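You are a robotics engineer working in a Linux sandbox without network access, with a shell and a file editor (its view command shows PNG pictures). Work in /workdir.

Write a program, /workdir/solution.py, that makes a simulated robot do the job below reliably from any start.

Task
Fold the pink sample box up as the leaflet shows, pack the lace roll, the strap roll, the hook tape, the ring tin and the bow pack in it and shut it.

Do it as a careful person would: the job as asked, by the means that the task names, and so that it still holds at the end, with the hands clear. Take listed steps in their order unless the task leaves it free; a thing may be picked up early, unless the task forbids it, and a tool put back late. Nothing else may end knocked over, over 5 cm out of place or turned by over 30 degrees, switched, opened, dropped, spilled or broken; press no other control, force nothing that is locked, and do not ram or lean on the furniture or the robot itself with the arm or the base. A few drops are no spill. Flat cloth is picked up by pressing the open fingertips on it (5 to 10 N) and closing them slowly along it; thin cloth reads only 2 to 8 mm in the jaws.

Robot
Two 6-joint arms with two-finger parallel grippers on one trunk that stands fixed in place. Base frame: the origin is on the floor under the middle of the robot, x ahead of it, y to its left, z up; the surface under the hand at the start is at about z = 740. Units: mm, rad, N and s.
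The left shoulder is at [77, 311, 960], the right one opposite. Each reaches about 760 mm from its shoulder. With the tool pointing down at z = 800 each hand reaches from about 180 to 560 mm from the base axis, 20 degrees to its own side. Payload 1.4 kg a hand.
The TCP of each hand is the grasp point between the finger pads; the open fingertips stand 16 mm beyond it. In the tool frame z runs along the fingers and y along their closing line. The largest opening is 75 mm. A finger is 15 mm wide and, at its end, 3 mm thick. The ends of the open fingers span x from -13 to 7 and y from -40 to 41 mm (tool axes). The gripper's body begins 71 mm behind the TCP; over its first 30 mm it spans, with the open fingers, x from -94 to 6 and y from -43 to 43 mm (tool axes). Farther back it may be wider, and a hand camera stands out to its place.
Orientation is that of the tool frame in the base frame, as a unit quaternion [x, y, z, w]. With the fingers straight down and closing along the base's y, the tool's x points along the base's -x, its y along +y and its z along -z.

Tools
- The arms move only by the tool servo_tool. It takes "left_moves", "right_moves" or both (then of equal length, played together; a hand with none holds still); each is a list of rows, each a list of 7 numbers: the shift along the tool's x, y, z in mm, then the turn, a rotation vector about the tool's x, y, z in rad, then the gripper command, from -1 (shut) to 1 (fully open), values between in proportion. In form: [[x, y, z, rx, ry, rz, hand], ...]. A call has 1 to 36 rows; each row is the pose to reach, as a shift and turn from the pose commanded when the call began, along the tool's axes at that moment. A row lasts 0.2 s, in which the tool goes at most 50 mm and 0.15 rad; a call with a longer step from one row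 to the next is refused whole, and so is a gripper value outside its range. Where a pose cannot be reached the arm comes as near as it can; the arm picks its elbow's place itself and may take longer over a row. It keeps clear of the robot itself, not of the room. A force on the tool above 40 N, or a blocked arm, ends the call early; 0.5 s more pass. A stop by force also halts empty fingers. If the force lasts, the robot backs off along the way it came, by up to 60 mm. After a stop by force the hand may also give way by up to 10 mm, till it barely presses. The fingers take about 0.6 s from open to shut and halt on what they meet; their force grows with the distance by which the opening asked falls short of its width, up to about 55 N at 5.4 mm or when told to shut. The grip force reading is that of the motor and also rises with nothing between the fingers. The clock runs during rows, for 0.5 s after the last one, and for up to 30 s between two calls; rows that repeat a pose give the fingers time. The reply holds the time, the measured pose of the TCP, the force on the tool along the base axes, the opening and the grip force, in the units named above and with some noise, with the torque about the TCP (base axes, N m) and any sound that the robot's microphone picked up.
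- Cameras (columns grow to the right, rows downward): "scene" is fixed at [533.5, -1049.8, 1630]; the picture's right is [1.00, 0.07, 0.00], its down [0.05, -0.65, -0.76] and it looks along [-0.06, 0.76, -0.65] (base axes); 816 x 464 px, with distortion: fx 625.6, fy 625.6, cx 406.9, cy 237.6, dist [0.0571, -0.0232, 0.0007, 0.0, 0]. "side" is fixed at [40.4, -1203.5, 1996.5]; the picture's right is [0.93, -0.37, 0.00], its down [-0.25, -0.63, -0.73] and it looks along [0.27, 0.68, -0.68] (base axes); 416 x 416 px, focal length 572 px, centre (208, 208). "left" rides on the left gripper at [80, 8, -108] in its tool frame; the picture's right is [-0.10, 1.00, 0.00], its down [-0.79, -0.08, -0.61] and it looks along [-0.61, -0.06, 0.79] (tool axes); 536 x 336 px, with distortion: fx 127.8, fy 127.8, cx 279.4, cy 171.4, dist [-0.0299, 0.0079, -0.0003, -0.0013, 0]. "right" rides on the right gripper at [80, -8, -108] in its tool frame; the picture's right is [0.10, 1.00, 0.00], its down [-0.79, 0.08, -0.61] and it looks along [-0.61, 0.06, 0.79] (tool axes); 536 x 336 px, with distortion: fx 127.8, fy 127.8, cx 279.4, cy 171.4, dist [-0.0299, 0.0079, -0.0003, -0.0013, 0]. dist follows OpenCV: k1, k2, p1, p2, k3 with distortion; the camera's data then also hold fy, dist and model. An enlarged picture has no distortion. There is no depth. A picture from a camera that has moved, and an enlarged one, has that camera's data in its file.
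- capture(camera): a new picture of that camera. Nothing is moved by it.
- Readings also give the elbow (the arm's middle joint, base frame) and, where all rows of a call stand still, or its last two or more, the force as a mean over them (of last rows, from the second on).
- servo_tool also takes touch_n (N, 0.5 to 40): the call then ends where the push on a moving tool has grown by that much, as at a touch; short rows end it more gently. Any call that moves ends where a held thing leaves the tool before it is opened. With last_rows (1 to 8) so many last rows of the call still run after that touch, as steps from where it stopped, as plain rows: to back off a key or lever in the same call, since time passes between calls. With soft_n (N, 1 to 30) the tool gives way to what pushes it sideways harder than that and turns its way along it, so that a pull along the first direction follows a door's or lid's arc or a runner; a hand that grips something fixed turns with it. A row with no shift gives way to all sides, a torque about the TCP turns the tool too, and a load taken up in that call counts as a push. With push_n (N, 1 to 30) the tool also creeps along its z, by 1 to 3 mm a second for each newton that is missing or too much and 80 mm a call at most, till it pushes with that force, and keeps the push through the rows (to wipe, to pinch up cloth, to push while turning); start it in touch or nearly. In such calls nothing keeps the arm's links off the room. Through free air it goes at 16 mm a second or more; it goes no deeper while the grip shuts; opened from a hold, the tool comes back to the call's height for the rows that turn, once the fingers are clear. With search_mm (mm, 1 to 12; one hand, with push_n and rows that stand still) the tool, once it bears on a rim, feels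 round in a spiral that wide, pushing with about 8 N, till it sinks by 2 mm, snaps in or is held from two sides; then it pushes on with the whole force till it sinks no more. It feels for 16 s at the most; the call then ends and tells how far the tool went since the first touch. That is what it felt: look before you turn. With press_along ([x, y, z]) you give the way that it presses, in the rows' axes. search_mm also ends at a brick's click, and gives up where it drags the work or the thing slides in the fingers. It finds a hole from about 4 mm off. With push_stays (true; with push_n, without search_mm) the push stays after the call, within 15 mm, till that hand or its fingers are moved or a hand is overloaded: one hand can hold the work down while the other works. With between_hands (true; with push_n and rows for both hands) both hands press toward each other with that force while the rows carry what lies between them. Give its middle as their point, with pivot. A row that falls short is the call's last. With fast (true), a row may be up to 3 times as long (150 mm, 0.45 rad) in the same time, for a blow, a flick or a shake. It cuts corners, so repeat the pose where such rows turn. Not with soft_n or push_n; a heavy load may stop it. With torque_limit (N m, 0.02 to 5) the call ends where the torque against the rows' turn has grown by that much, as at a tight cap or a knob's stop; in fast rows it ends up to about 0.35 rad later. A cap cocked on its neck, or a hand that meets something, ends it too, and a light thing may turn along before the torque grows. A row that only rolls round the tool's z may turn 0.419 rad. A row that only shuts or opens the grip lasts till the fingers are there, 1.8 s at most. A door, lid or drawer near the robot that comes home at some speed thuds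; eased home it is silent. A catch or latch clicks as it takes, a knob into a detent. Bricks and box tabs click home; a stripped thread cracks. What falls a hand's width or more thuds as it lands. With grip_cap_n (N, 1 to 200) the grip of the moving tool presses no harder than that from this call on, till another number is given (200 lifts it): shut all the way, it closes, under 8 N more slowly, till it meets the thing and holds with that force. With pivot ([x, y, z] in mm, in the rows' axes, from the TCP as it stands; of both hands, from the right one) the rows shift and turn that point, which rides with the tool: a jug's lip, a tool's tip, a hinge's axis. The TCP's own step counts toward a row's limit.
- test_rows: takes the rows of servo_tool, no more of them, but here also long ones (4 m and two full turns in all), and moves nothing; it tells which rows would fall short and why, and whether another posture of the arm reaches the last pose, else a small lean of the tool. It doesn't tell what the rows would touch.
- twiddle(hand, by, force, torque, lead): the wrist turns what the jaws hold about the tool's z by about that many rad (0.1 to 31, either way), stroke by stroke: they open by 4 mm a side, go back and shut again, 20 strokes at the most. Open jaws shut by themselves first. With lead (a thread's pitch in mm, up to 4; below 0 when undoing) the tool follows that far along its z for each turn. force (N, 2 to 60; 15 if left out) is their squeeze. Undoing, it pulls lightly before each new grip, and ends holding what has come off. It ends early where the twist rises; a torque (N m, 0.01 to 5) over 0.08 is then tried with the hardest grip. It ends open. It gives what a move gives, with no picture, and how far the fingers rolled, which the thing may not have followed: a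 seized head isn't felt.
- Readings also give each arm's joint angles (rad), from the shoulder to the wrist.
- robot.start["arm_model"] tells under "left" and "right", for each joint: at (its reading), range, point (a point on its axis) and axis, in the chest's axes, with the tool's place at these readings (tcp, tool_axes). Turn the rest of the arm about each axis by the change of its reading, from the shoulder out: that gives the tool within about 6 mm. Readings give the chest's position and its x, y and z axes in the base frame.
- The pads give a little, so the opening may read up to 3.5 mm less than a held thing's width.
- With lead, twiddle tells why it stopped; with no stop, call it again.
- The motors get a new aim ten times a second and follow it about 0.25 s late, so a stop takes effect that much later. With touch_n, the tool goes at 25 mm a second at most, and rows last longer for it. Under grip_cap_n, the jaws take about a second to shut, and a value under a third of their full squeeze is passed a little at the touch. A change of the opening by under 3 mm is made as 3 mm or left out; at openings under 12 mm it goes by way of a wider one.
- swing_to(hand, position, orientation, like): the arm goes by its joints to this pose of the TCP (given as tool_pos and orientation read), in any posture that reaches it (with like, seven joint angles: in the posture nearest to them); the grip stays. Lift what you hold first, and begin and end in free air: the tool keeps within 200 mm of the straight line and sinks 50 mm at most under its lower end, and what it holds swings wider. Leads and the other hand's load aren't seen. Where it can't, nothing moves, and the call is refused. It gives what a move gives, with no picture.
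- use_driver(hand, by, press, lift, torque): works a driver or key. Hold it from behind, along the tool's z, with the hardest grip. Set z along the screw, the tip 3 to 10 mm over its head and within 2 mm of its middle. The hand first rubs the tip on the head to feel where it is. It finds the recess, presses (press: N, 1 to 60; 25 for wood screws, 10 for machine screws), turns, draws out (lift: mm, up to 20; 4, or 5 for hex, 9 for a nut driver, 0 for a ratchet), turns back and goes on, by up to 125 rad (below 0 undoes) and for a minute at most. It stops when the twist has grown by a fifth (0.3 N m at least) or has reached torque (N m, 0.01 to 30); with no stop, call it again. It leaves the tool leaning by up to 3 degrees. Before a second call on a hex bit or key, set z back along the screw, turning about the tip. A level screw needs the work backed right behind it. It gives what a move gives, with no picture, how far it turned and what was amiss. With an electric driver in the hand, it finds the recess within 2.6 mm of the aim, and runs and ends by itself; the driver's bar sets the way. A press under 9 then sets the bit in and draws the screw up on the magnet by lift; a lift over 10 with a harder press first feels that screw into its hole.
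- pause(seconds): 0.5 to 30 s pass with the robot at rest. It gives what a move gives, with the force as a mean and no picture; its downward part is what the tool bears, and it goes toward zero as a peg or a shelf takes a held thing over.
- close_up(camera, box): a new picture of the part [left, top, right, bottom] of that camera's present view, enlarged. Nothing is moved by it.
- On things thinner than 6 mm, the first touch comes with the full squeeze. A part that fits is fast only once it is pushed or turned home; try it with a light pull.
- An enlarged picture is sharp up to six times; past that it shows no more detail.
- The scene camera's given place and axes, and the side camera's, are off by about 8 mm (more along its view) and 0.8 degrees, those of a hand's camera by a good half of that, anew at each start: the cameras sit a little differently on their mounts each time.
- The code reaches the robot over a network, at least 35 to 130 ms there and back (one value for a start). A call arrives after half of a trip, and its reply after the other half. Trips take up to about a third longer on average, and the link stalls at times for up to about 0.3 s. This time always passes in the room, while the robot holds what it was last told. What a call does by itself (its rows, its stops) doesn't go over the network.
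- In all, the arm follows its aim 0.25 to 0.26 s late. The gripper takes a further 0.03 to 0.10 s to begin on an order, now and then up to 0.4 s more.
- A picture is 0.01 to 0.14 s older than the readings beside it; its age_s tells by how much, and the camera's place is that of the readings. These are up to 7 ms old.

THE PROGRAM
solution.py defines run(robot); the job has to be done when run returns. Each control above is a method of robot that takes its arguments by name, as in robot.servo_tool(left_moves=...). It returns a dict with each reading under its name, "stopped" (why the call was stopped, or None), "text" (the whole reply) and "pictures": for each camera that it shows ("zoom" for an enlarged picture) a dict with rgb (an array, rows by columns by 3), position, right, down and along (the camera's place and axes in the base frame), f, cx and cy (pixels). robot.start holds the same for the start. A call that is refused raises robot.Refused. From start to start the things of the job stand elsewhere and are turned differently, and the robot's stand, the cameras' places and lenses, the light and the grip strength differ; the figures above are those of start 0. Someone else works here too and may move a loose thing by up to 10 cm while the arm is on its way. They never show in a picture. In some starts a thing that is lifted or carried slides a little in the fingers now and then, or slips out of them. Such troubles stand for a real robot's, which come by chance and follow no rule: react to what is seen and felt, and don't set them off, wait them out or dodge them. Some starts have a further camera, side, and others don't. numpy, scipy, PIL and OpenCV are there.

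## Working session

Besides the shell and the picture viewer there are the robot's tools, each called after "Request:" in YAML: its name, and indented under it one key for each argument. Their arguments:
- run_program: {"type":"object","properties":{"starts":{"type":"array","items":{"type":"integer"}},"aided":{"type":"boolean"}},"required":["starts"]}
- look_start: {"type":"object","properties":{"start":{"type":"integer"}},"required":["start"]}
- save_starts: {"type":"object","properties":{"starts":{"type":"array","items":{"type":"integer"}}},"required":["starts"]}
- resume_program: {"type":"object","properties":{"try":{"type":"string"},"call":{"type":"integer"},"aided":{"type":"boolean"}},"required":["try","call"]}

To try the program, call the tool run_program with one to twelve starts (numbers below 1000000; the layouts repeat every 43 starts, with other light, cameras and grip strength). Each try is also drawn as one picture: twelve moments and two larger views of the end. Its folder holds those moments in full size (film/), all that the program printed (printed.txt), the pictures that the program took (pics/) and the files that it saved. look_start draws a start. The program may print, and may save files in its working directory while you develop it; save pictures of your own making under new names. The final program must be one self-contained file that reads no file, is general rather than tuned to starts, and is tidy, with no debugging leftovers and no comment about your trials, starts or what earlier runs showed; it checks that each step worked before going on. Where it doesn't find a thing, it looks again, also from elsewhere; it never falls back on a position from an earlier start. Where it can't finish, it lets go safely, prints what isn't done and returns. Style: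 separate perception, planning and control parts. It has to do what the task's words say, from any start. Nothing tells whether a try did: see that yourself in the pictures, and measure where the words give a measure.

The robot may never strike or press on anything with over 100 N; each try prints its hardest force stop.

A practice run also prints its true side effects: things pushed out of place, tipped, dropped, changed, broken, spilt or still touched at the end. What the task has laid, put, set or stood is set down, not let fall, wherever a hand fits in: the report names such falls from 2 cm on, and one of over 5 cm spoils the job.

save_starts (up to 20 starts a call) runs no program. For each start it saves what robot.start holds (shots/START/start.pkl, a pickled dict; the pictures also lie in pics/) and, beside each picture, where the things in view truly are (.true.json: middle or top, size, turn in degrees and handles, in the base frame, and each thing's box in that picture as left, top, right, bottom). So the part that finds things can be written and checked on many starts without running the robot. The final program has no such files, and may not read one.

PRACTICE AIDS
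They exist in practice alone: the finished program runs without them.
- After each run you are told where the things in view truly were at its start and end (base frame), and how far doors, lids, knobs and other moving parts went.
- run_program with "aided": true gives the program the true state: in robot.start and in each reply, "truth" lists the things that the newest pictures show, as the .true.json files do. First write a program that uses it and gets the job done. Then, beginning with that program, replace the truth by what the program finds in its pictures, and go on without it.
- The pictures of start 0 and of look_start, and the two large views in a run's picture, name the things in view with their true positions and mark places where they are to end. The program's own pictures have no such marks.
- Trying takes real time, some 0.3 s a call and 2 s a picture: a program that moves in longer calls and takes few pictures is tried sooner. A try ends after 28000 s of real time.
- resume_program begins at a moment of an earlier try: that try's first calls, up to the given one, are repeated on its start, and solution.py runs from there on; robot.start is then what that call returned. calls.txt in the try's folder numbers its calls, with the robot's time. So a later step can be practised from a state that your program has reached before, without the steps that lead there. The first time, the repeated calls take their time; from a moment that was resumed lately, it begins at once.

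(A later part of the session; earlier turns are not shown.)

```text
truly, at the start (base frame, mm): pink sample box middle [403.0, 131.0, 741.0], turned -171.0 degrees; lace roll middle [395.0, 484.0, 752.0], turned -5.0 degrees; pink sample box inside top [403.0, 129.0, 743.0], turned -171.0 degrees; strap roll middle [557.0, 395.0, 749.0], turned 86.0 degrees; hook tape middle [308.0, -221.0, 754.0], turned -124.0 degrees; ring tin middle [611.0, -214.0, 750.0], turned 175.0 degrees; bow pack middle [472.0, -247.0, 751.0], turned -109.0 degrees; pink sample box right lid wing middle [323.0, -91.0, 741.0], turned to 0.0 degrees (shut 90.0, open 0.0); pink sample box right back ear middle [297.0, 9.0, 741.0], turned to 0.0 degrees (shut 90.0, open 0.0); pink sample box lid middle [435.0, -70.0, 741.0], turned to 0.0 degrees (shut 90.0, open 0.0); pink sample box right side middle [280.0, 111.0, 741.0], turned to 0.0 degrees (shut 90.0, open 0.0); pink sample box back wall middle [420.0, 28.0, 741.0], turned to -0.0 degrees (shut 90.0, open 0.0); pink sample box lid flap middle [450.0, -163.0, 741.0], turned to 0.0 degrees (shut 90.0, open 0.0); pink sample box inner wall middle [378.0, 284.0, 741.0], turned to 0.0 degrees (shut 90.0, open 0.0); moulded cup middle [542.0, 846.0, 1000.0], turned 180.0 degrees; pink sample box wall top middle [382.0, 259.0, 741.0], turned to -0.0 degrees (shut 90.0, open 0.0)
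truly, at the end (base frame, mm): pink sample box middle [439.0, 1.0, 741.0], turned -180.0 degrees; lace roll middle [491.0, 36.0, 755.0], turned -85.0 degrees; pink sample box inside top [439.0, -1.0, 743.0], turned -180.0 degrees; strap roll middle [379.0, 35.0, 752.0], turned -71.0 degrees; hook tape middle [495.0, -33.0, 757.0], turned 58.0 degrees; ring tin middle [440.0, -2.0, 753.0], turned 120.0 degrees; bow pack middle [382.0, -33.0, 754.0], turned -180.0 degrees; pink sample box right front ear middle [365.0, 79.0, 764.0], turned to 89.6 degrees (shut 90.0, open 0.0); pink sample box right back ear middle [363.0, -78.0, 764.0], turned to 89.3 degrees (shut 90.0, open 0.0); pink sample box wall top middle [439.0, 79.0, 787.0], turned to 83.8 degrees (shut 90.0, open 0.0); pink sample box front wall middle [439.0, 83.0, 764.0], turned to 89.4 degrees (shut 90.0, open 0.0); pink sample box inner wall middle [439.0, 75.0, 765.0], turned to 95.3 degrees (shut 90.0, open 0.0); pink sample box lid flap middle [439.0, 71.0, 768.0], turned to 86.5 degrees (shut 90.0, open 0.0)
truly, parts that move: pink sample box right lid wing turns from 90 (shut) to 0 (open) degrees: 0 at the start, 0 to 164.1 on the way, 93 at the end; pink sample box right back ear turns from 90 (shut) to 0 (open) degrees: 0 at the start, -16 to 153.5 on the way, 89.3 at the end; pink sample box lid turns from 90 (shut) to 0 (open) degrees: 0 at the start, -0.8 to 93 on the way, 93 at the end; pink sample box right side turns from 90 (shut) to 0 (open) degrees: 0 at the start, 0 to 143.2 on the way, 89.3 at the end; pink sample box back wall turns from 90 (shut) to 0 (open) degrees: -0 at the start, -1 to 90.6 on the way, 87.2 at the end; pink sample box lid flap turns from 90 (shut) to 0 (open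) degrees: 0 at the start, 0 to 129.5 on the way, 86.5 at the end; pink sample box inner wall turns from 90 (shut) to 0 (open) degrees: 0 at the start, -0.1 to 110.3 on the way, 95.3 at the end; pink sample box wall top turns from 90 (shut) to 0 (open) degrees: -0 at the start, -0 to 97.5 on the way, 83.8 at the end
bending up the left side: a move fell short: stopped in row 14 (left hand): the arm was blocked (hand on something outside); the commanded pose is now the measured one; trying again
creasing the right side: a move fell short: stopped in row 4 (left hand): the force on the tool passed its limit at 40 N (the readings are from after the stop); the commanded pose is now the measured one; trying again
bending up the left lid wing: a move fell short: stopped in row 17 (right hand): the arm was blocked (hand on something outside); the commanded pose is now the measured one; trying again
bending up the left lid wing: a move fell short: stopped in row 16 (right hand): the arm was blocked (hand on something outside); the commanded pose is now the measured one; trying again
1357/2460s FINISHED

start 29: the program ran to its end; ended at 2351 s after 1254 calls; force stops 1, the hardest at 40 N; side effects: none; picture: runs/098_start29/film.png
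truly, at the start (base frame, mm): pink sample box middle [511.0, 63.0, 741.0], turned 180.0 degrees; lace roll middle [558.0, 371.0, 752.0], turned 87.0 degrees; pink sample box inside top [511.0, 61.0, 743.0], turned 180.0 degrees; strap roll middle [428.0, 343.0, 749.0], turned 21.0 degrees; hook tape middle [346.0, -234.0, 754.0], turned -177.0 degrees; ring tin middle [426.0, -320.0, 750.0], turned 98.0 degrees; bow pack middle [542.0, -417.0, 751.0], turned 45.0 degrees; pink sample box right front ear middle [387.0, 171.0, 741.0], turned to -0.0 degrees (shut 90.0, open 0.0); pink sample box right side middle [387.0, 64.0, 741.0], turned to 0.0 degrees (shut 90.0, open 0.0); pink sample box right back ear middle [386.0, -40.0, 741.0], turned to 0.0 degrees (shut 90.0, open 0.0); pink sample box front wall middle [511.0, 167.0, 741.0], turned to -0.0 degrees (shut 90.0, open 0.0); pink sample box wall top middle [512.0, 193.0, 741.0], turned to -0.0 degrees (shut 90.0, open 0.0); pink sample box right lid wing middle [395.0, -142.0, 741.0], turned to 0.0 degrees (shut 90.0, open 0.0); pink sample box inner wall middle [512.0, 219.0, 741.0], turned to 0.0 degrees (shut 90.0, open 0.0); pink sample box back wall middle [510.0, -41.0, 741.0], turned to -0.0 degrees (shut 90.0, open 0.0); pink sample box lid middle [510.0, -140.0, 741.0], turned to 0.0 degrees (shut 90.0, open 0.0)
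truly, at the end (base frame, mm): pink sample box middle [462.0, 48.0, 741.0], turned 161.0 degrees; lace roll middle [419.0, 97.0, 755.0], turned 108.0 degrees; pink sample box inside top [461.0, 46.0, 743.0], turned 161.0 degrees; strap roll middle [522.0, 61.0, 752.0], turned -38.0 degrees; hook tape middle [501.0, -2.0, 757.0], turned -78.0 degrees; ring tin middle [458.0, 45.0, 753.0], turned -121.0 degrees; bow pack middle [399.0, 33.0, 754.0], turned -20.0 degrees; pink sample box right front ear middle [419.0, 146.0, 764.0], turned to 89.6 degrees (shut 90.0, open 0.0); pink sample box right side middle [366.0, 82.0, 764.0], turned to 89.3 degrees (shut 90.0, open 0.0); pink sample box right lid wing middle [370.0, 76.0, 768.0], turned to 92.1 degrees (shut 90.0, open 0.0); pink sample box wall top middle [488.0, 122.0, 787.0], turned to 85.2 degrees (shut 90.0, open 0.0); pink sample box front wall middle [489.0, 125.0, 764.0], turned to 89.4 degrees (shut 90.0, open 0.0); pink sample box inner wall middle [487.0, 119.0, 765.0], turned to 93.8 degrees (shut 90.0, open 0.0); pink sample box lid flap middle [485.0, 114.0, 766.0], turned to 86.2 degrees (shut 90.0, open 0.0)
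truly, parts that move: pink sample box right front ear turns from 90 (shut) to 0 (open) degrees: -0 at the start, -25.5 to 142.3 on the way, 89.6 at the end; pink sample box right side turns from 90 (shut) to 0 (open) degrees: 0 at the start, 0 to 147.3 on the way, 89.3 at the end; pink sample box right back ear turns from 90 (shut) to 0 (open) degrees: 0 at the start, -25.9 to 146.8 on the way, 89.4 at the end; pink sample box front wall turns from 90 (shut) to 0 (open) degrees: -0 at the start, -0.8 to 90.8 on the way, 89.4 at the end; pink sample box wall top turns from 90 (shut) to 0 (open) degrees: -0 at the start, -0 to 97.1 on the way, 85.2 at the end; pink sample box right lid wing turns from 90 (shut) to 0 (open) degrees: 0 at the start, 0 to 164 on the way, 92.1 at the end; pink sample box inner wall turns from 90 (shut) to 0 (open) degrees: 0 at the start, -0.9 to 110.5 on the way, 93.8 at the end; pink sample box back wall turns from 90 (shut) to 0 (open) degrees: -0 at the start, -5 to 90.6 on the way, 87.4 at the end
creasing the right side: a move fell short: stopped in row 3 (left hand): the force on the tool passed its limit at 40 N (the readings are from after the stop); the commanded pose is now the measured one; trying again
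1254/2351s FINISHED

start 30: the program ran to its end; ended at 2295 s after 1151 calls; force stops 0; side effects: none; picture: runs/098_start30/film.png
truly, at the start (base frame, mm): pink sample box middle [432.0, 205.0, 741.0], turned 165.0 degrees; lace roll middle [563.0, 454.0, 752.0], turned -145.0 degrees; pink sample box inside top [431.0, 203.0, 743.0], turned 165.0 degrees; strap roll middle [478.0, 636.0, 749.0], turned 51.0 degrees; hook tape middle [323.0, -166.0, 754.0], turned 149.0 degrees; ring tin middle [420.0, -191.0, 750.0], turned 155.0 degrees; bow pack middle [527.0, -170.0, 751.0], turned -10.0 degrees; pink sample box right lid wing middle [267.0, 35.0, 741.0], turned to 0.0 degrees (shut 90.0, open 0.0); pink sample box lid flap middle [354.0, -83.0, 741.0], turned to 0.0 degrees (shut 90.0, open 0.0); pink sample box lid middle [378.0, 8.0, 741.0], turned to 0.0 degrees (shut 90.0, open 0.0); pink sample box right back ear middle [285.0, 137.0, 741.0], turned to 0.0 degrees (shut 90.0, open 0.0); pink sample box back wall middle [404.0, 104.0, 741.0], turned to -0.0 degrees (shut 90.0, open 0.0); pink sample box right front ear middle [340.0, 340.0, 741.0], turned to -0.0 degrees (shut 90.0, open 0.0); pink sample box right side middle [312.0, 237.0, 741.0], turned to 0.0 degrees (shut 90.0, open 0.0); pink sample box left lid wing middle [488.0, -24.0, 741.0], turned to 0.0 degrees (shut 90.0, open 0.0); pink sample box front wall middle [459.0, 305.0, 741.0], turned to -0.0 degrees (shut 90.0, open 0.0)
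truly, at the end (base frame, mm): pink sample box middle [439.0, 38.0, 741.0], turned 168.0 degrees; lace roll middle [498.0, 55.0, 755.0], turned -36.0 degrees; pink sample box inside top [438.0, 36.0, 743.0], turned 168.0 degrees; strap roll middle [485.0, -11.0, 752.0], turned -1.0 degrees; hook tape middle [394.0, 79.0, 757.0], turned -179.0 degrees; ring tin middle [440.0, 54.0, 753.0], turned -157.0 degrees; bow pack middle [379.0, 16.0, 754.0], turned -12.0 degrees; pink sample box right front ear middle [384.0, 130.0, 764.0], turned to 89.6 degrees (shut 90.0, open 0.0); pink sample box wall top middle [456.0, 114.0, 787.0], turned to 84.5 degrees (shut 90.0, open 0.0); pink sample box front wall middle [456.0, 118.0, 764.0], turned to 89.4 degrees (shut 90.0, open 0.0); pink sample box inner wall middle [455.0, 111.0, 765.0], turned to 94.6 degrees (shut 90.0, open 0.0); pink sample box right side middle [340.0, 59.0, 764.0], turned to 90.2 degrees (shut 90.0, open 0.0); pink sample box lid flap middle [454.0, 106.0, 764.0], turned to 85.4 degrees (shut 90.0, open 0.0); pink sample box right lid wing middle [344.0, 54.0, 767.0], turned to 92.5 degrees (shut 90.0, open 0.0)
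truly, parts that move: pink sample box right lid wing turns from 90 (shut) to 0 (open) degrees: 0 at the start, 0 to 164.2 on the way, 92.5 at the end; pink sample box lid flap turns from 90 (shut) to 0 (open) degrees: 0 at the start, 0 to 119.1 on the way, 85.4 at the end; pink sample box lid turns from 90 (shut) to 0 (open) degrees: 0 at the start, -0.9 to 94.2 on the way, 94.2 at the end; pink sample box right back ear turns from 90 (shut) to 0 (open) degrees: 0 at the start, -13.3 to 151.5 on the way, 89.4 at the end; pink sample box back wall turns from 90 (shut) to 0 (open) degrees: -0 at the start, -0.7 to 90.6 on the way, 87.3 at the end; pink sample box right front ear turns from 90 (shut) to 0 (open) degrees: -0 at the start, -13 to 142.9 on the way, 89.6 at the end; pink sample box right side turns from 90 (shut) to 0 (open) degrees: 0 at the start, 0 to 142.2 on the way, 90.2 at the end; pink sample box left lid wing turns from 90 (shut) to 0 (open) degrees: 0 at the start, 0 to 168.4 on the way, 96.1 at the end
folding in the left front ear: the fingers have missed the card; trying again
folding in the left front ear: the hook tape cannot be put aside; trying again
folding in the left back ear: the bow pack cannot be put aside; trying again
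folding in the left back ear: the bow pack cannot be put aside; trying again
1151/2295s FINISHED

start 31: the program ran to its end; ended at 1934 s after 1082 calls; force stops 1, the hardest at 40 N; side effects: none; picture: runs/098_start31/film.png
truly, at the start (base frame, mm): pink sample box middle [443.0, 64.0, 741.0], turned -171.0 degrees; lace roll middle [575.0, 339.0, 752.0], turned 130.0 degrees; pink sample box inside top [444.0, 62.0, 743.0], turned -171.0 degrees; strap roll middle [388.0, 322.0, 749.0], turned -26.0 degrees; hook tape middle [311.0, -274.0, 754.0], turned 143.0 degrees; ring tin middle [404.0, -324.0, 750.0], turned 71.0 degrees; bow pack middle [531.0, -317.0, 751.0], turned 178.0 degrees; pink sample box right side middle [321.0, 45.0, 741.0], turned to 0.0 degrees (shut 90.0, open 0.0); pink sample box right front ear middle [305.0, 151.0, 741.0], turned to -0.0 degrees (shut 90.0, open 0.0); pink sample box right back ear middle [336.0, -57.0, 741.0], turned to 0.0 degrees (shut 90.0, open 0.0); pink sample box front wall middle [428.0, 167.0, 741.0], turned to -0.0 degrees (shut 90.0, open 0.0); pink sample box wall top middle [424.0, 193.0, 741.0], turned to -0.0 degrees (shut 90.0, open 0.0); pink sample box inner wall middle [420.0, 218.0, 741.0], turned to 0.0 degrees (shut 90.0, open 0.0); pink sample box back wall middle [459.0, -39.0, 741.0], turned to -0.0 degrees (shut 90.0, open 0.0); pink sample box right lid wing middle [361.0, -157.0, 741.0], turned to 0.0 degrees (shut 90.0, open 0.0); pink sample box left side middle [566.0, 83.0, 741.0], turned to 0.0 degrees (shut 90.0, open 0.0)
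truly, at the end (base frame, mm): pink sample box middle [448.0, 77.0, 741.0], turned 169.0 degrees; lace roll middle [400.0, 119.0, 755.0], turned 180.0 degrees; pink sample box inside top [448.0, 76.0, 743.0], turned 169.0 degrees; strap roll middle [497.0, 33.0, 752.0], turned 42.0 degrees; hook tape middle [508.0, 98.0, 757.0], turned -89.0 degrees; ring tin middle [460.0, 83.0, 753.0], turned -162.0 degrees; bow pack middle [388.0, 53.0, 754.0], turned 169.0 degrees; pink sample box right front ear middle [392.0, 168.0, 763.0], turned to 89.6 degrees (shut 90.0, open 0.0); pink sample box wall top middle [464.0, 154.0, 786.0], turned to 94.9 degrees (shut 90.0, open 0.0); pink sample box right side middle [349.0, 97.0, 764.0], turned to 91.2 degrees (shut 90.0, open 0.0); pink sample box front wall middle [464.0, 157.0, 764.0], turned to 89.4 degrees (shut 90.0, open 0.0); pink sample box right lid wing middle [353.0, 92.0, 767.0], turned to 95.1 degrees (shut 90.0, open 0.0); pink sample box inner wall middle [463.0, 150.0, 764.0], turned to 84.2 degrees (shut 90.0, open 0.0); pink sample box lid flap middle [462.0, 146.0, 763.0], turned to 85.0 degrees (shut 90.0, open 0.0); pink sample box lid middle [447.0, 70.0, 784.0], turned to 94.6 degrees (shut 90.0, open 0.0)
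truly, parts that move: pink sample box right side turns from 90 (shut) to 0 (open) degrees: 0 at the start, 0 to 145 on the way, 91.2 at the end; pink sample box right front ear turns from 90 (shut) to 0 (open) degrees: -0 at the start, -19.9 to 142.5 on the way, 89.6 at the end; pink sample box right back ear turns from 90 (shut) to 0 (open) degrees: 0 at the start, -20.2 to 151.4 on the way, 89.4 at the end; pink sample box front wall turns from 90 (shut) to 0 (open) degrees: -0 at the start, -0.3 to 91.5 on the way, 89.4 at the end; pink sample box wall top turns from 90 (shut) to 0 (open) degrees: -0 at the start, -0.1 to 98.4 on the way, 94.9 at the end; pink sample box inner wall turns from 90 (shut) to 0 (open) degrees: 0 at the start, 0 to 106.6 on the way, 84.2 at the end; pink sample box back wall turns from 90 (shut) to 0 (open) degrees: -0 at the start, -1.2 to 90.6 on the way, 87.3 at the end; pink sample box right lid wing turns from 90 (shut) to 0 (open) degrees: 0 at the start, 0 to 167.2 on the way, 95.1 at the end
bending up the left side: a move fell short: stopped in row 3 (left hand): the force on the tool passed its limit at 40 N (the readings are from after the stop); the commanded pose is now the measured one; trying again
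1082/1933s FINISHED
```

```bash
cd /workdir; ls runs | tail -15; wc -l n/*; python3 w/lg.py 98 20 | tail -40
```

```text
097_start16
097_start19
097_start2
098_start20
098_start21
098_start22
098_start23
098_start24
098_start25
098_start26
098_start27
098_start28
098_start29
098_start30
098_start31
   121 n/a_geom.py
   277 n/b_model.py
   664 n/c_see.py
   217 n/d_control.py
   469 n/e_moves.py
   324 n/e_plan.py
   470 n/f_skills.py
   313 n/g_job.py
  2855 total
324 >> draw Clasp(l left side 1 L0 A0) cost 0..
340 >> fold_ear Roll(l right front ear -1 L0 first=0) Hold(r L0 (-40, 160) T0 t0) cost 0.. {rfe=81}
367 >> fold_ear Roll(l left back ear 1 L0 first=20) Hold(r L24 (40, 240) T270 t0) cost 1.1.. {lbe=87}
396 >> raise_panel (l wall top 1 L0 A-14) 20 100 cost 0. {wt=9} d3s15p100 66.3/13 57.6/7; {wt=17} d2s16p100 65.2/14 55.3/7; {wt=23} d2s18p100 reached 65.5/15 52.8/8 43.1/6;.
437 best_place from cost 3: stay [] 63s
437 >> lock_front RollOver(l front wall 1 L0 A0) Hold(r L12 (0, 35) T300 t0) cost 3.. {fw=87 wt=84 iw=10 rs=87 rfe=95 lfe=95} <click, click> {fw=90 iw=96 rs=90 rfe=81 ls=89 lfe=90}.
486 >> raise_panel (r lid flap -1 L0 A0) 56 101.87878787878788 cost 0.2. {lf=5} d3s19p102 reached 61.0/21 35.5/0; {lf=18} d3s19p102 reached 58.1/21 35.9/6; {lf=24} d2s19p102 reached 57.8/18 33.2/0 33.1/0; {lf=36} d2s19p102 reached 54.1/15 33.8/0 33.8/0; {lf=59} d2s19p114 reached 47.1/7 25.8/0 25.8/0;.
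552 best_place from cost 14.2: (array([470., 80.]), 140) [] 8s
552 >> draw Clasp(l right side -1 L0 A0) cost 0 {lfe=83}.
567 >> raise_panel (r left lid wing -1 L0 A0) 55 128 cost 0.1. {llw=10} d3s19p128 61.0/18 28.7/0; {llw=22} d2s19p128 57.2/13 32.1/21; {llw=30} d2s19p128 53.6/12 30.8/19 30.8/19; {llw=40} d2s19p128 reached 47.9/11 24.7/15 21.9/14;.
619 >> raise_panel (r left lid wing -1 L0 A25) 55 128 cost -0.2. {llw=66} d2s19p128 reached 45.8/4 20.7/1 20.3/0;.
640 >> crease Overfold(r left lid wing -1 L0 A0) 94 cost 0. {llw=94}
659 >> raise_panel (r right lid wing 1 L12 A25) 55 128 cost 1.6. {rlw=19} d3s19p128 58.5/16 34.4/6; {rlw=28} d2s19p128 55.5/14 31.5/20 31.4/19;
694 NOTE ['stopped in row 4 (right hand): the held thing left the tool; the commanded pose is now the measured one'] {rlw=47} d2s19p128 49.8/12 24.9/12 20.3/2;.
705 >> raise_panel (r right lid wing 1 L12 A25) 55 128 cost 0.6. {rlw=68} d2s19p128 reached 38.4/3 20.7/0 20.7/0;.
724 >> crease Overfold(r right lid wing 1 L0 A0) 94 cost 0.1. {rlw=96}
741 >> crease_lid WingLift(r left lid wing -1 L-20 A20 follow=0.2) Hold(l L0 (30, 10) T60 t0) cost 0.7.. {bw=14}
763 >> stand_lid LidPush(r back wall -1 L0 A0) Hold(l L0 (-20, 0) T30 t25) cost 2.3..
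782 route left cost 3 {fw=93 bw=43 lid=6}
787 >> transfer Grasp(r L-35 T0) Grasp(r L-35 T180) cost 1.9 [ 618. -224.] -> [298. -98.] [ 15. 262.] [0.88 bow pack - moved [4.8 1.8]]
798 TROUBLE the fingers have missed the bow pack
798 796 r tip [-315. 146. 53.] aim [-314. 148. 49.] F [2. 3. 0.] ask 64 w 63.8/0
798 797 r tip [-313. 148. 17.] aim [-314. 148. 17.] F [ 1. -1. 0.] ask 64 w 63.8/0
798 798 r tip [-313. 148. 13.] aim [-314. 148. 17.] F [ 0. 0. -0.] ask 0 w 0/25..
817 things lace roll - 0.65; strap roll - 0.33; hook tape - 0.93; ring tin - 0.73; bow pack - 0.66..
827 things strap roll - 0.79
827 >> transfer Grasp(r L-35 T90) Grasp(r L-35 T90) cost 3 [ 561. -148.] -> [298. -98.] [ 15. 260.] [0.86 bow pack - moved [-2.2 0.8]] [0.90 bow pack - moved [-1.2 -1.2]]
845 >> transfer Grasp(l L0 T120) Grasp(l L0 T20) cost 0 [402. 500.] -> [412. 100.] [55. 35.] [0.84 lace roll - moved [ 0. -1.]]. [0.82 lace roll - moved [-1. 1.]]
868 >> transfer Grasp(l L-35 T180) Grasp(l L-35 T60) cost 1 [617. 494.] -> [541. 82.] [-55. -31.] [0.83 strap roll - moved [-1. 8.]]. [0.82 strap roll - moved [7. 1.]]
889 >> transfer Grasp(r L-35 T100) Grasp(r L-35 T120) cost 1 [ 327. -306.] -> [457. 155.] [ 55. -31.] [0.90 hook tape - moved [1. 0.]]. [0.85 hook tape - moved [3. 8.]]
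911 >> transfer Grasp(r L-24 T120) Grasp(r L-24 T60) cost 1.7 [ 427. -282.] -> [478. 92.] [0. 2.] [0.79 ring tin - moved [ 0.5 -0.5]]
920 NOTE ['stopped in row 2 (right hand): the held thing left the tool; the commanded pose is now the measured one']
920 TROUBLE a move fell short: stopped in row 2 (right hand): the held thing left the tool; the commanded pose i
920 918 r tip [-203. 320. 13.] aim [-203. 320. 13.] F [0. 0. 0.] ask 71 w 71.1/0
920 919 r tip [-201. 323. 11.] aim [-203. 320. 13.] F [1. 1. 0.] ask 0 w 46/10
920 920 r tip [-205. 322. 52.] aim [-205. 322. 52.] F [1. 2. 0.] ask 0 w 26.2/0
921 NOTE ['stopped in row 1 (right hand): the held thing left the tool; the commanded pose is now the measured one']..
942 things ring tin - 0.72; bow pack - 0.89
942 >> transfer Grasp(r L-24 T120) Grasp(r L-24 T60) cost 1.6 [ 428. -284.] -> [477. 92.] [0. 2.] [0.79 ring tin - moved [ 0.5 -0.5]]. [0.70 ring tin - moved [0.5 0.5]]
965 FAILED packing the bow pack Trouble('the hands cannot get it into the box')
```

```bash
cd /workdir; cat n/g_job.py
```

```text
# ---------------------------------------------------------------------------
# The job
# ---------------------------------------------------------------------------

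SIDES = "left", "right"


class Step:
    """A part of the folding: what it needs of the hands, what they do, and the folds that it should leave."""

    TRIES = 6

    def __init__(self, what, need, act, result, lack, slack=0, bearable=2.3, on_table=False, mishaps=()):
        self.what, self.need, self.act, self.result = what, need, act, result
        self.outcomes = [result, *mishaps]
        self.lack, self.slack = lack, slack         # by how many degrees it is not done; how many will do at a pinch
        self.bearable, self.on_table = bearable, on_table
        self.tries, self.passed = 0, False

    def is_due(self, carton):
        """The more often it has been tried, the less is asked; once it has passed, it is due only if it has come well undone."""
        if self.passed:
            return self.lack(carton) > self.slack + 2 + 3 * (self.tries >= self.TRIES)
        return self.lack(carton) > self.slack * min(1, self.tries / 3) + 3 * (self.tries >= self.TRIES)


def short_of(angle, *names):
    return lambda carton: angle - sum(carton.folds[name] for name in names)


class Job:
    def __init__(self, robot):
        self.rig = Rig(robot)
        self.arms, self.eyes = self.rig.arms, Eyes(self.rig)
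        self.room = self.eyes.room
        self.planner = Planner(self.room, self.arms)
        self.skills = Skills(self.rig, self.eyes, self.planner)
        self.doing = "finding the blank and the things"

    @property
    def carton(self):
        return self.eyes.carton

    # -- looking around --

    def overviews(self):
        """Ever longer lists of scans, by both hands and from more and more lookouts."""
        scans = []
        for arm in self.arms:
            self.skills.park(arm)
        for tools in zip(*map(lookouts, self.arms)):
            for arm, tool in zip(self.arms, tools):
                self.skills.go(arm, tool)
                scans.append(self.eyes.scan(arm))
            yield scans

    def survey(self):
        """Find the blank and the room, calibrate both arms on the blank, and find the things."""
        eyes, skills = self.eyes, self.skills
        for scans in self.overviews():
            for scan in scans[-2:]:
                eyes.sight_blank(scan[0].balance())
            views = [view for scan in scans for view in scan[1:]]
            if len(scans) > 2 and self.carton and eyes.find_room(views):
                break
        else:
            raise Trouble("the blank, the table or the leaflet is not in sight")
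        for arm in self.arms:
            skills.park(self.rig.other(arm))
            seen = 0
            for tool in self.planner.sighting_poses(eyes.cameras[arm], self.carton, 11):
                skills.go(arm, tool)
                seen += eyes.sight_blank(eyes.shoot(arm, edge_points(self.carton)))
            if seen < 6:
                raise Trouble("the %s hand's camera does not make out the blank" % arm.side)
        eyes.find_room(views)
        if not eyes.find_things(views):
            self.take_stock()
        for thing in self.room.things:
            if thing.place is None:
                raise Trouble("the %s is not in sight" % thing.name)

    def take_stock(self):
        """Find the box and the loose things anew. A thing that stays hidden is taken to be where it was seen last."""
        eyes, box_found = self.eyes, False
        for thing in self.room.loose_things:
            thing.seen = False
        for scans in self.overviews():
            box_found = any([eyes.track(scan[0], 9) for scan in scans[-2:]]) or box_found
            views = [view for scan in scans for view in scan[1:]]
            if (eyes.find_things(views, 125) or len(scans) > 4 and eyes.find_things(views)) and box_found:
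                return
        if not box_found:
            raise Trouble("the box is not in sight")

    def recover(self, outcomes=()):
        """Let go, and find out how things stand; the folds may be as in one of some outcomes."""
        if any(outcomes):
            self.eyes.expect(self.eyes.outcomes + outcomes, 6)
        for last in (False, False, True):
            self.skills.let_go()
            for arm in self.arms * any(outcomes):
                with contextlib.suppress(Trouble):
                    self.skills.inspect(arm, [name for outcome in outcomes for name in outcome], last)
            try:
                return self.take_stock()
            except Trouble:
                if last:
                    raise

    # -- making room --

    def put_aside(self, thing, sweep):
        for _ in range(3):
            cost, pick, put = self.planner.grasps(self.carton, thing, free_spots(self.planner, thing, sweep))
            if cost >= UNFIT:
                break
            try:
                return self.skills.transfer(pick, put)
            except Trouble:
                self.recover()
        raise Trouble("the %s cannot be put aside" % thing.name)

    def standing_walls(self):
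        return [name for name in ("left side", "right side", "front wall") if self.carton.folds[name] > 60]

    def move_box(self, place):
        """Draw the box to a place, in as many goes as the arms' reach asks for."""
        for _ in range(4):
            if displacement(self.carton.place, place) < 14:
                return
            plans = []
            for share in (1, 0.6, 0.3):
                sweep = self.planner.sweep(self.carton, between(self.carton.place, place, share))[::3]
                need = Clasp.need(self.arms, self.standing_walls(), sweep) if self.standing_walls() else \
                    Need(self.carton, Hold.options(self.arms, [(0, y) for y in (0, 50, 100)], 12, places=[sweep[-1].place]))
                cost, move, _ = self.planner.meet(need)
                plans.append((cost + 3 * (1 - share), move))
            cost, move = min(plans, key=lambda plan: plan[0])
            if cost >= UNFIT:
                raise Trouble("the box cannot be moved")
            (self.skills.draw if self.standing_walls() else self.skills.drag)(move)

    def arrange(self, steps):
        """The move and the helper for the first of these steps, after moving the box and the things if need be."""
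        step, planner = steps[0], self.planner
        fussy, unrest = 0.5 * min(step.tries - 1, 2), 2 * (step.tries in (3, 5))
        needs = [step.need(self.carton)]
        cost, move, helper = planner.meet(needs[0])
        if cost > step.bearable - fussy - unrest or planner.overhang(self.carton.place, step.on_table) > 0:
            carton = self.carton
            for done, later in zip(steps, steps[1:]):
                carton = carton.folded(done.result)
                if later.lack(carton) > 0:
                    needs.append(later.need(carton))
            place, things = planner.best_place(self.carton, needs, step.on_table, bool(self.standing_walls()), unrest)
            if place is not None:
                for thing in things:
                    self.put_aside(thing, planner.sweep(self.carton, place))
                self.move_box(place)
                cost, move, helper = planner.meet(step.need(self.carton))
        if cost >= UNFIT:
            raise Trouble("the hands cannot get at it")
        return [move] if helper is None else [move, helper]

    # -- folding --

    def next_step(self, steps):
        """The first step that is due. That an earlier one has come undone has to be seen twice."""
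        for step in steps:
            if step.passed and step.result and step.is_due(self.carton):
                for arm in self.arms:
                    self.eyes.expect([{}, step.result], 4)
                    with contextlib.suppress(Trouble):
                        self.skills.inspect(arm, list(step.result), True)
            step.passed = not step.is_due(self.carton)
            if not step.passed:
                return step

    def perform(self, steps):
        """Do steps in their order, each until it is seen to be done."""
        for step in iter(lambda: self.next_step(steps), None):
            self.doing, self.planner.whim = step.what, 0.6 * bool(step.tries)
            if step.tries >= step.TRIES:
                raise Trouble("it does not stay as it should")
            step.tries += 1
            try:
                step.act(*self.arrange(steps[steps.index(step):]))
            except Trouble as trouble:
                print("%s: %s; trying again" % (step.what, trouble))
                self.recover(step.outcomes)
        self.planner.whim = 0

    def easiest_first(self, chains):
        """Chains of steps whose order is free, joined into one."""
        return sum(sorted(chains, key=lambda chain: self.planner.meet(chain[0].need(self.carton))[0]), [])

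    def raising(self, name, enough, peak, result):
        panels = Straddle(None, name, 1, 0, 0).panels
        return Step("bending up the " + name, lambda carton: Straddle.need(self.arms, carton, name),
                    lambda grip: self.skills.raise_panel(grip, enough, peak),
                    {name: result}, short_of(enough, *panels), 3)

    def standing(self, name, wanted, slack):
        return [self.raising(name, 55, 128, 70),
                Step("creasing the " + name, lambda carton: Overfold.need(self.arms, carton, name),
                     lambda grip: self.skills.crease(grip, wanted), {name: wanted}, short_of(wanted - 2, name), slack)]

    def ear_step(self, name, wall, enough, slack):
        """Behind a wall that is half up, an ear can neither be measured nor reached."""
        return Step("folding in the " + name, functools.partial(Roll.need, self.arms, name=name), self.skills.fold_ear,
                    {name: 88}, lambda carton: (enough - carton.folds[name]) * (carton.folds[wall] < 35), slack)

    def side_steps(self):
        return self.easiest_first([self.standing(side + " side", 88, 6) for side in SIDES])

    def front_steps(self):
        front = RollOver.PANELS[:3]
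        ears = [[self.ear_step(side + " front ear", "front wall", 76, 2)] for side in SIDES] + \
            [[self.ear_step(side + " back ear", "back wall", 84, 6)] for side in SIDES]
        return self.easiest_first(ears) + [
            self.raising("wall top", 20, 100, 25),
            Step("locking the front wall", functools.partial(RollOver.need, self.arms), self.skills.lock_front,
                 dict(zip(front, (90, 84, 96))), lambda carton: max(RollOver.lack(carton), 2.5 * (self.rig.clicks < 2)), 3,
                 bearable=2.8, mishaps=[dict(zip(front, folds)) for folds in RollOver.FALLEN])]

    def wing_steps(self):
        """The wings have to lean inward, so as to pass inside the side walls; the flap is led in later."""
        flap = "lid flap"
        return [self.raising(flap, 56, peak_for(58), 60),
                Step("easing the lid flap", lambda carton: Clasp.need(self.arms, [flap], [carton, carton.folded({flap: 26})]),
                     self.skills.bend_back, {}, lambda carton: carton.folds[flap] - 67, 8, bearable=4)] + \
            self.easiest_first([self.standing(side + " lid wing", 94, 2) for side in SIDES])

    def lid_steps(self):
        lid = "back wall", "lid"
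        return [Step("lifting the lid", functools.partial(WingLift.need, self.arms), self.skills.crease_lid,
                     {"back wall": 15, "lid": 3}, short_of(12, *lid), 3, on_table=True),
                Step("standing the back wall up", functools.partial(LidPush.need, self.arms, shutting=False), self.skills.stand_lid,
                     {"back wall": 45, "lid": 7}, short_of(36, "back wall"), 8, on_table=True, mishaps=LidPush.RESTS),
                Step("shutting the lid", functools.partial(LidPush.need, self.arms, shutting=True), self.skills.shut_lid,
                     {"back wall": 90, "lid": 90}, lambda carton: short_of(175, *lid)(carton) + 90 * (not self.skills.flap_is_in),
                     on_table=True, mishaps=[{"back wall": 90, "lid": 75}] + LidPush.RESTS)]

    # -- packing --

    def pack(self, thing, bearable):
        """Put a thing into the box, if that costs no more than this; if need be, first where the other hand gets at it."""
        self.doing, planner = "packing the " + thing.name, self.planner
        for attempt in range(5):
            if thing.packed:
                return
            planner.whim = 0.4 * (attempt > 1)
            cost, pick, put = planner.grasps(self.carton, thing, slots(self.carton, thing, self.room.things))
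            if cost > bearable:
                spots = free_spots(planner, thing, [self.carton] * 2, roles(self.arms, self.carton, -Y)[0])
                cost, pick, put = planner.grasps(self.carton, thing, spots)
                if cost > bearable + 1.5 or length(put.place[:3, 3] - thing.place[:3, 3]) < 70:
                    return
            try:
                self.skills.transfer(pick, put)
            except Trouble as trouble:
                print("%s: %s; trying again" % (self.doing, trouble))
                self.recover()
            thing.packed = thing.seen and lies_inside(self.carton, thing) and lies_apart(thing.place, self.room.things)

    def make_way(self):
        """Draw the box aside for one of the things that are left."""
        for thing in self.room.loose_things:
            place = self.planner.place_beside(self.carton, thing)
            if place is not None:
                try:
                    return self.move_box(place)
                except Trouble:
                    self.recover()

    def pack_all(self):
        for bearable in (2.6, 3.2, 4.5, 4.5, 4.5, 8):
            for thing in sorted(self.room.things, key=lambda thing: thing.is_round):        # a block needs more choice of places
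                self.pack(thing, bearable)
            if 4 < bearable < 8:
                self.make_way()
        if self.room.loose_things:
            self.doing = "packing the " + " and the ".join(thing.name for thing in self.room.loose_things)
            raise Trouble("the hands cannot get it into the box")

    def run(self):
        self.survey()
        self.fold_and_pack()

    def fold_and_pack(self):
        steps = []
        for more in (self.side_steps, self.front_steps, self.wing_steps):
            steps += more()
            self.perform(steps)
        lift, stand, shut = self.lid_steps()
        self.perform([lift, stand])
        self.pack_all()
        self.perform([shut])
        for arm in self.arms:
            self.skills.park(arm)


def run(robot):
    job = Job(robot)
    try:
        job.run()
        print("The box is folded, packed and shut.")
    except (Trouble, robot.Refused) as trouble:
        job.skills.let_go()
        print("Not done: %s and what comes after it (%s)." % (job.doing, trouble))
```

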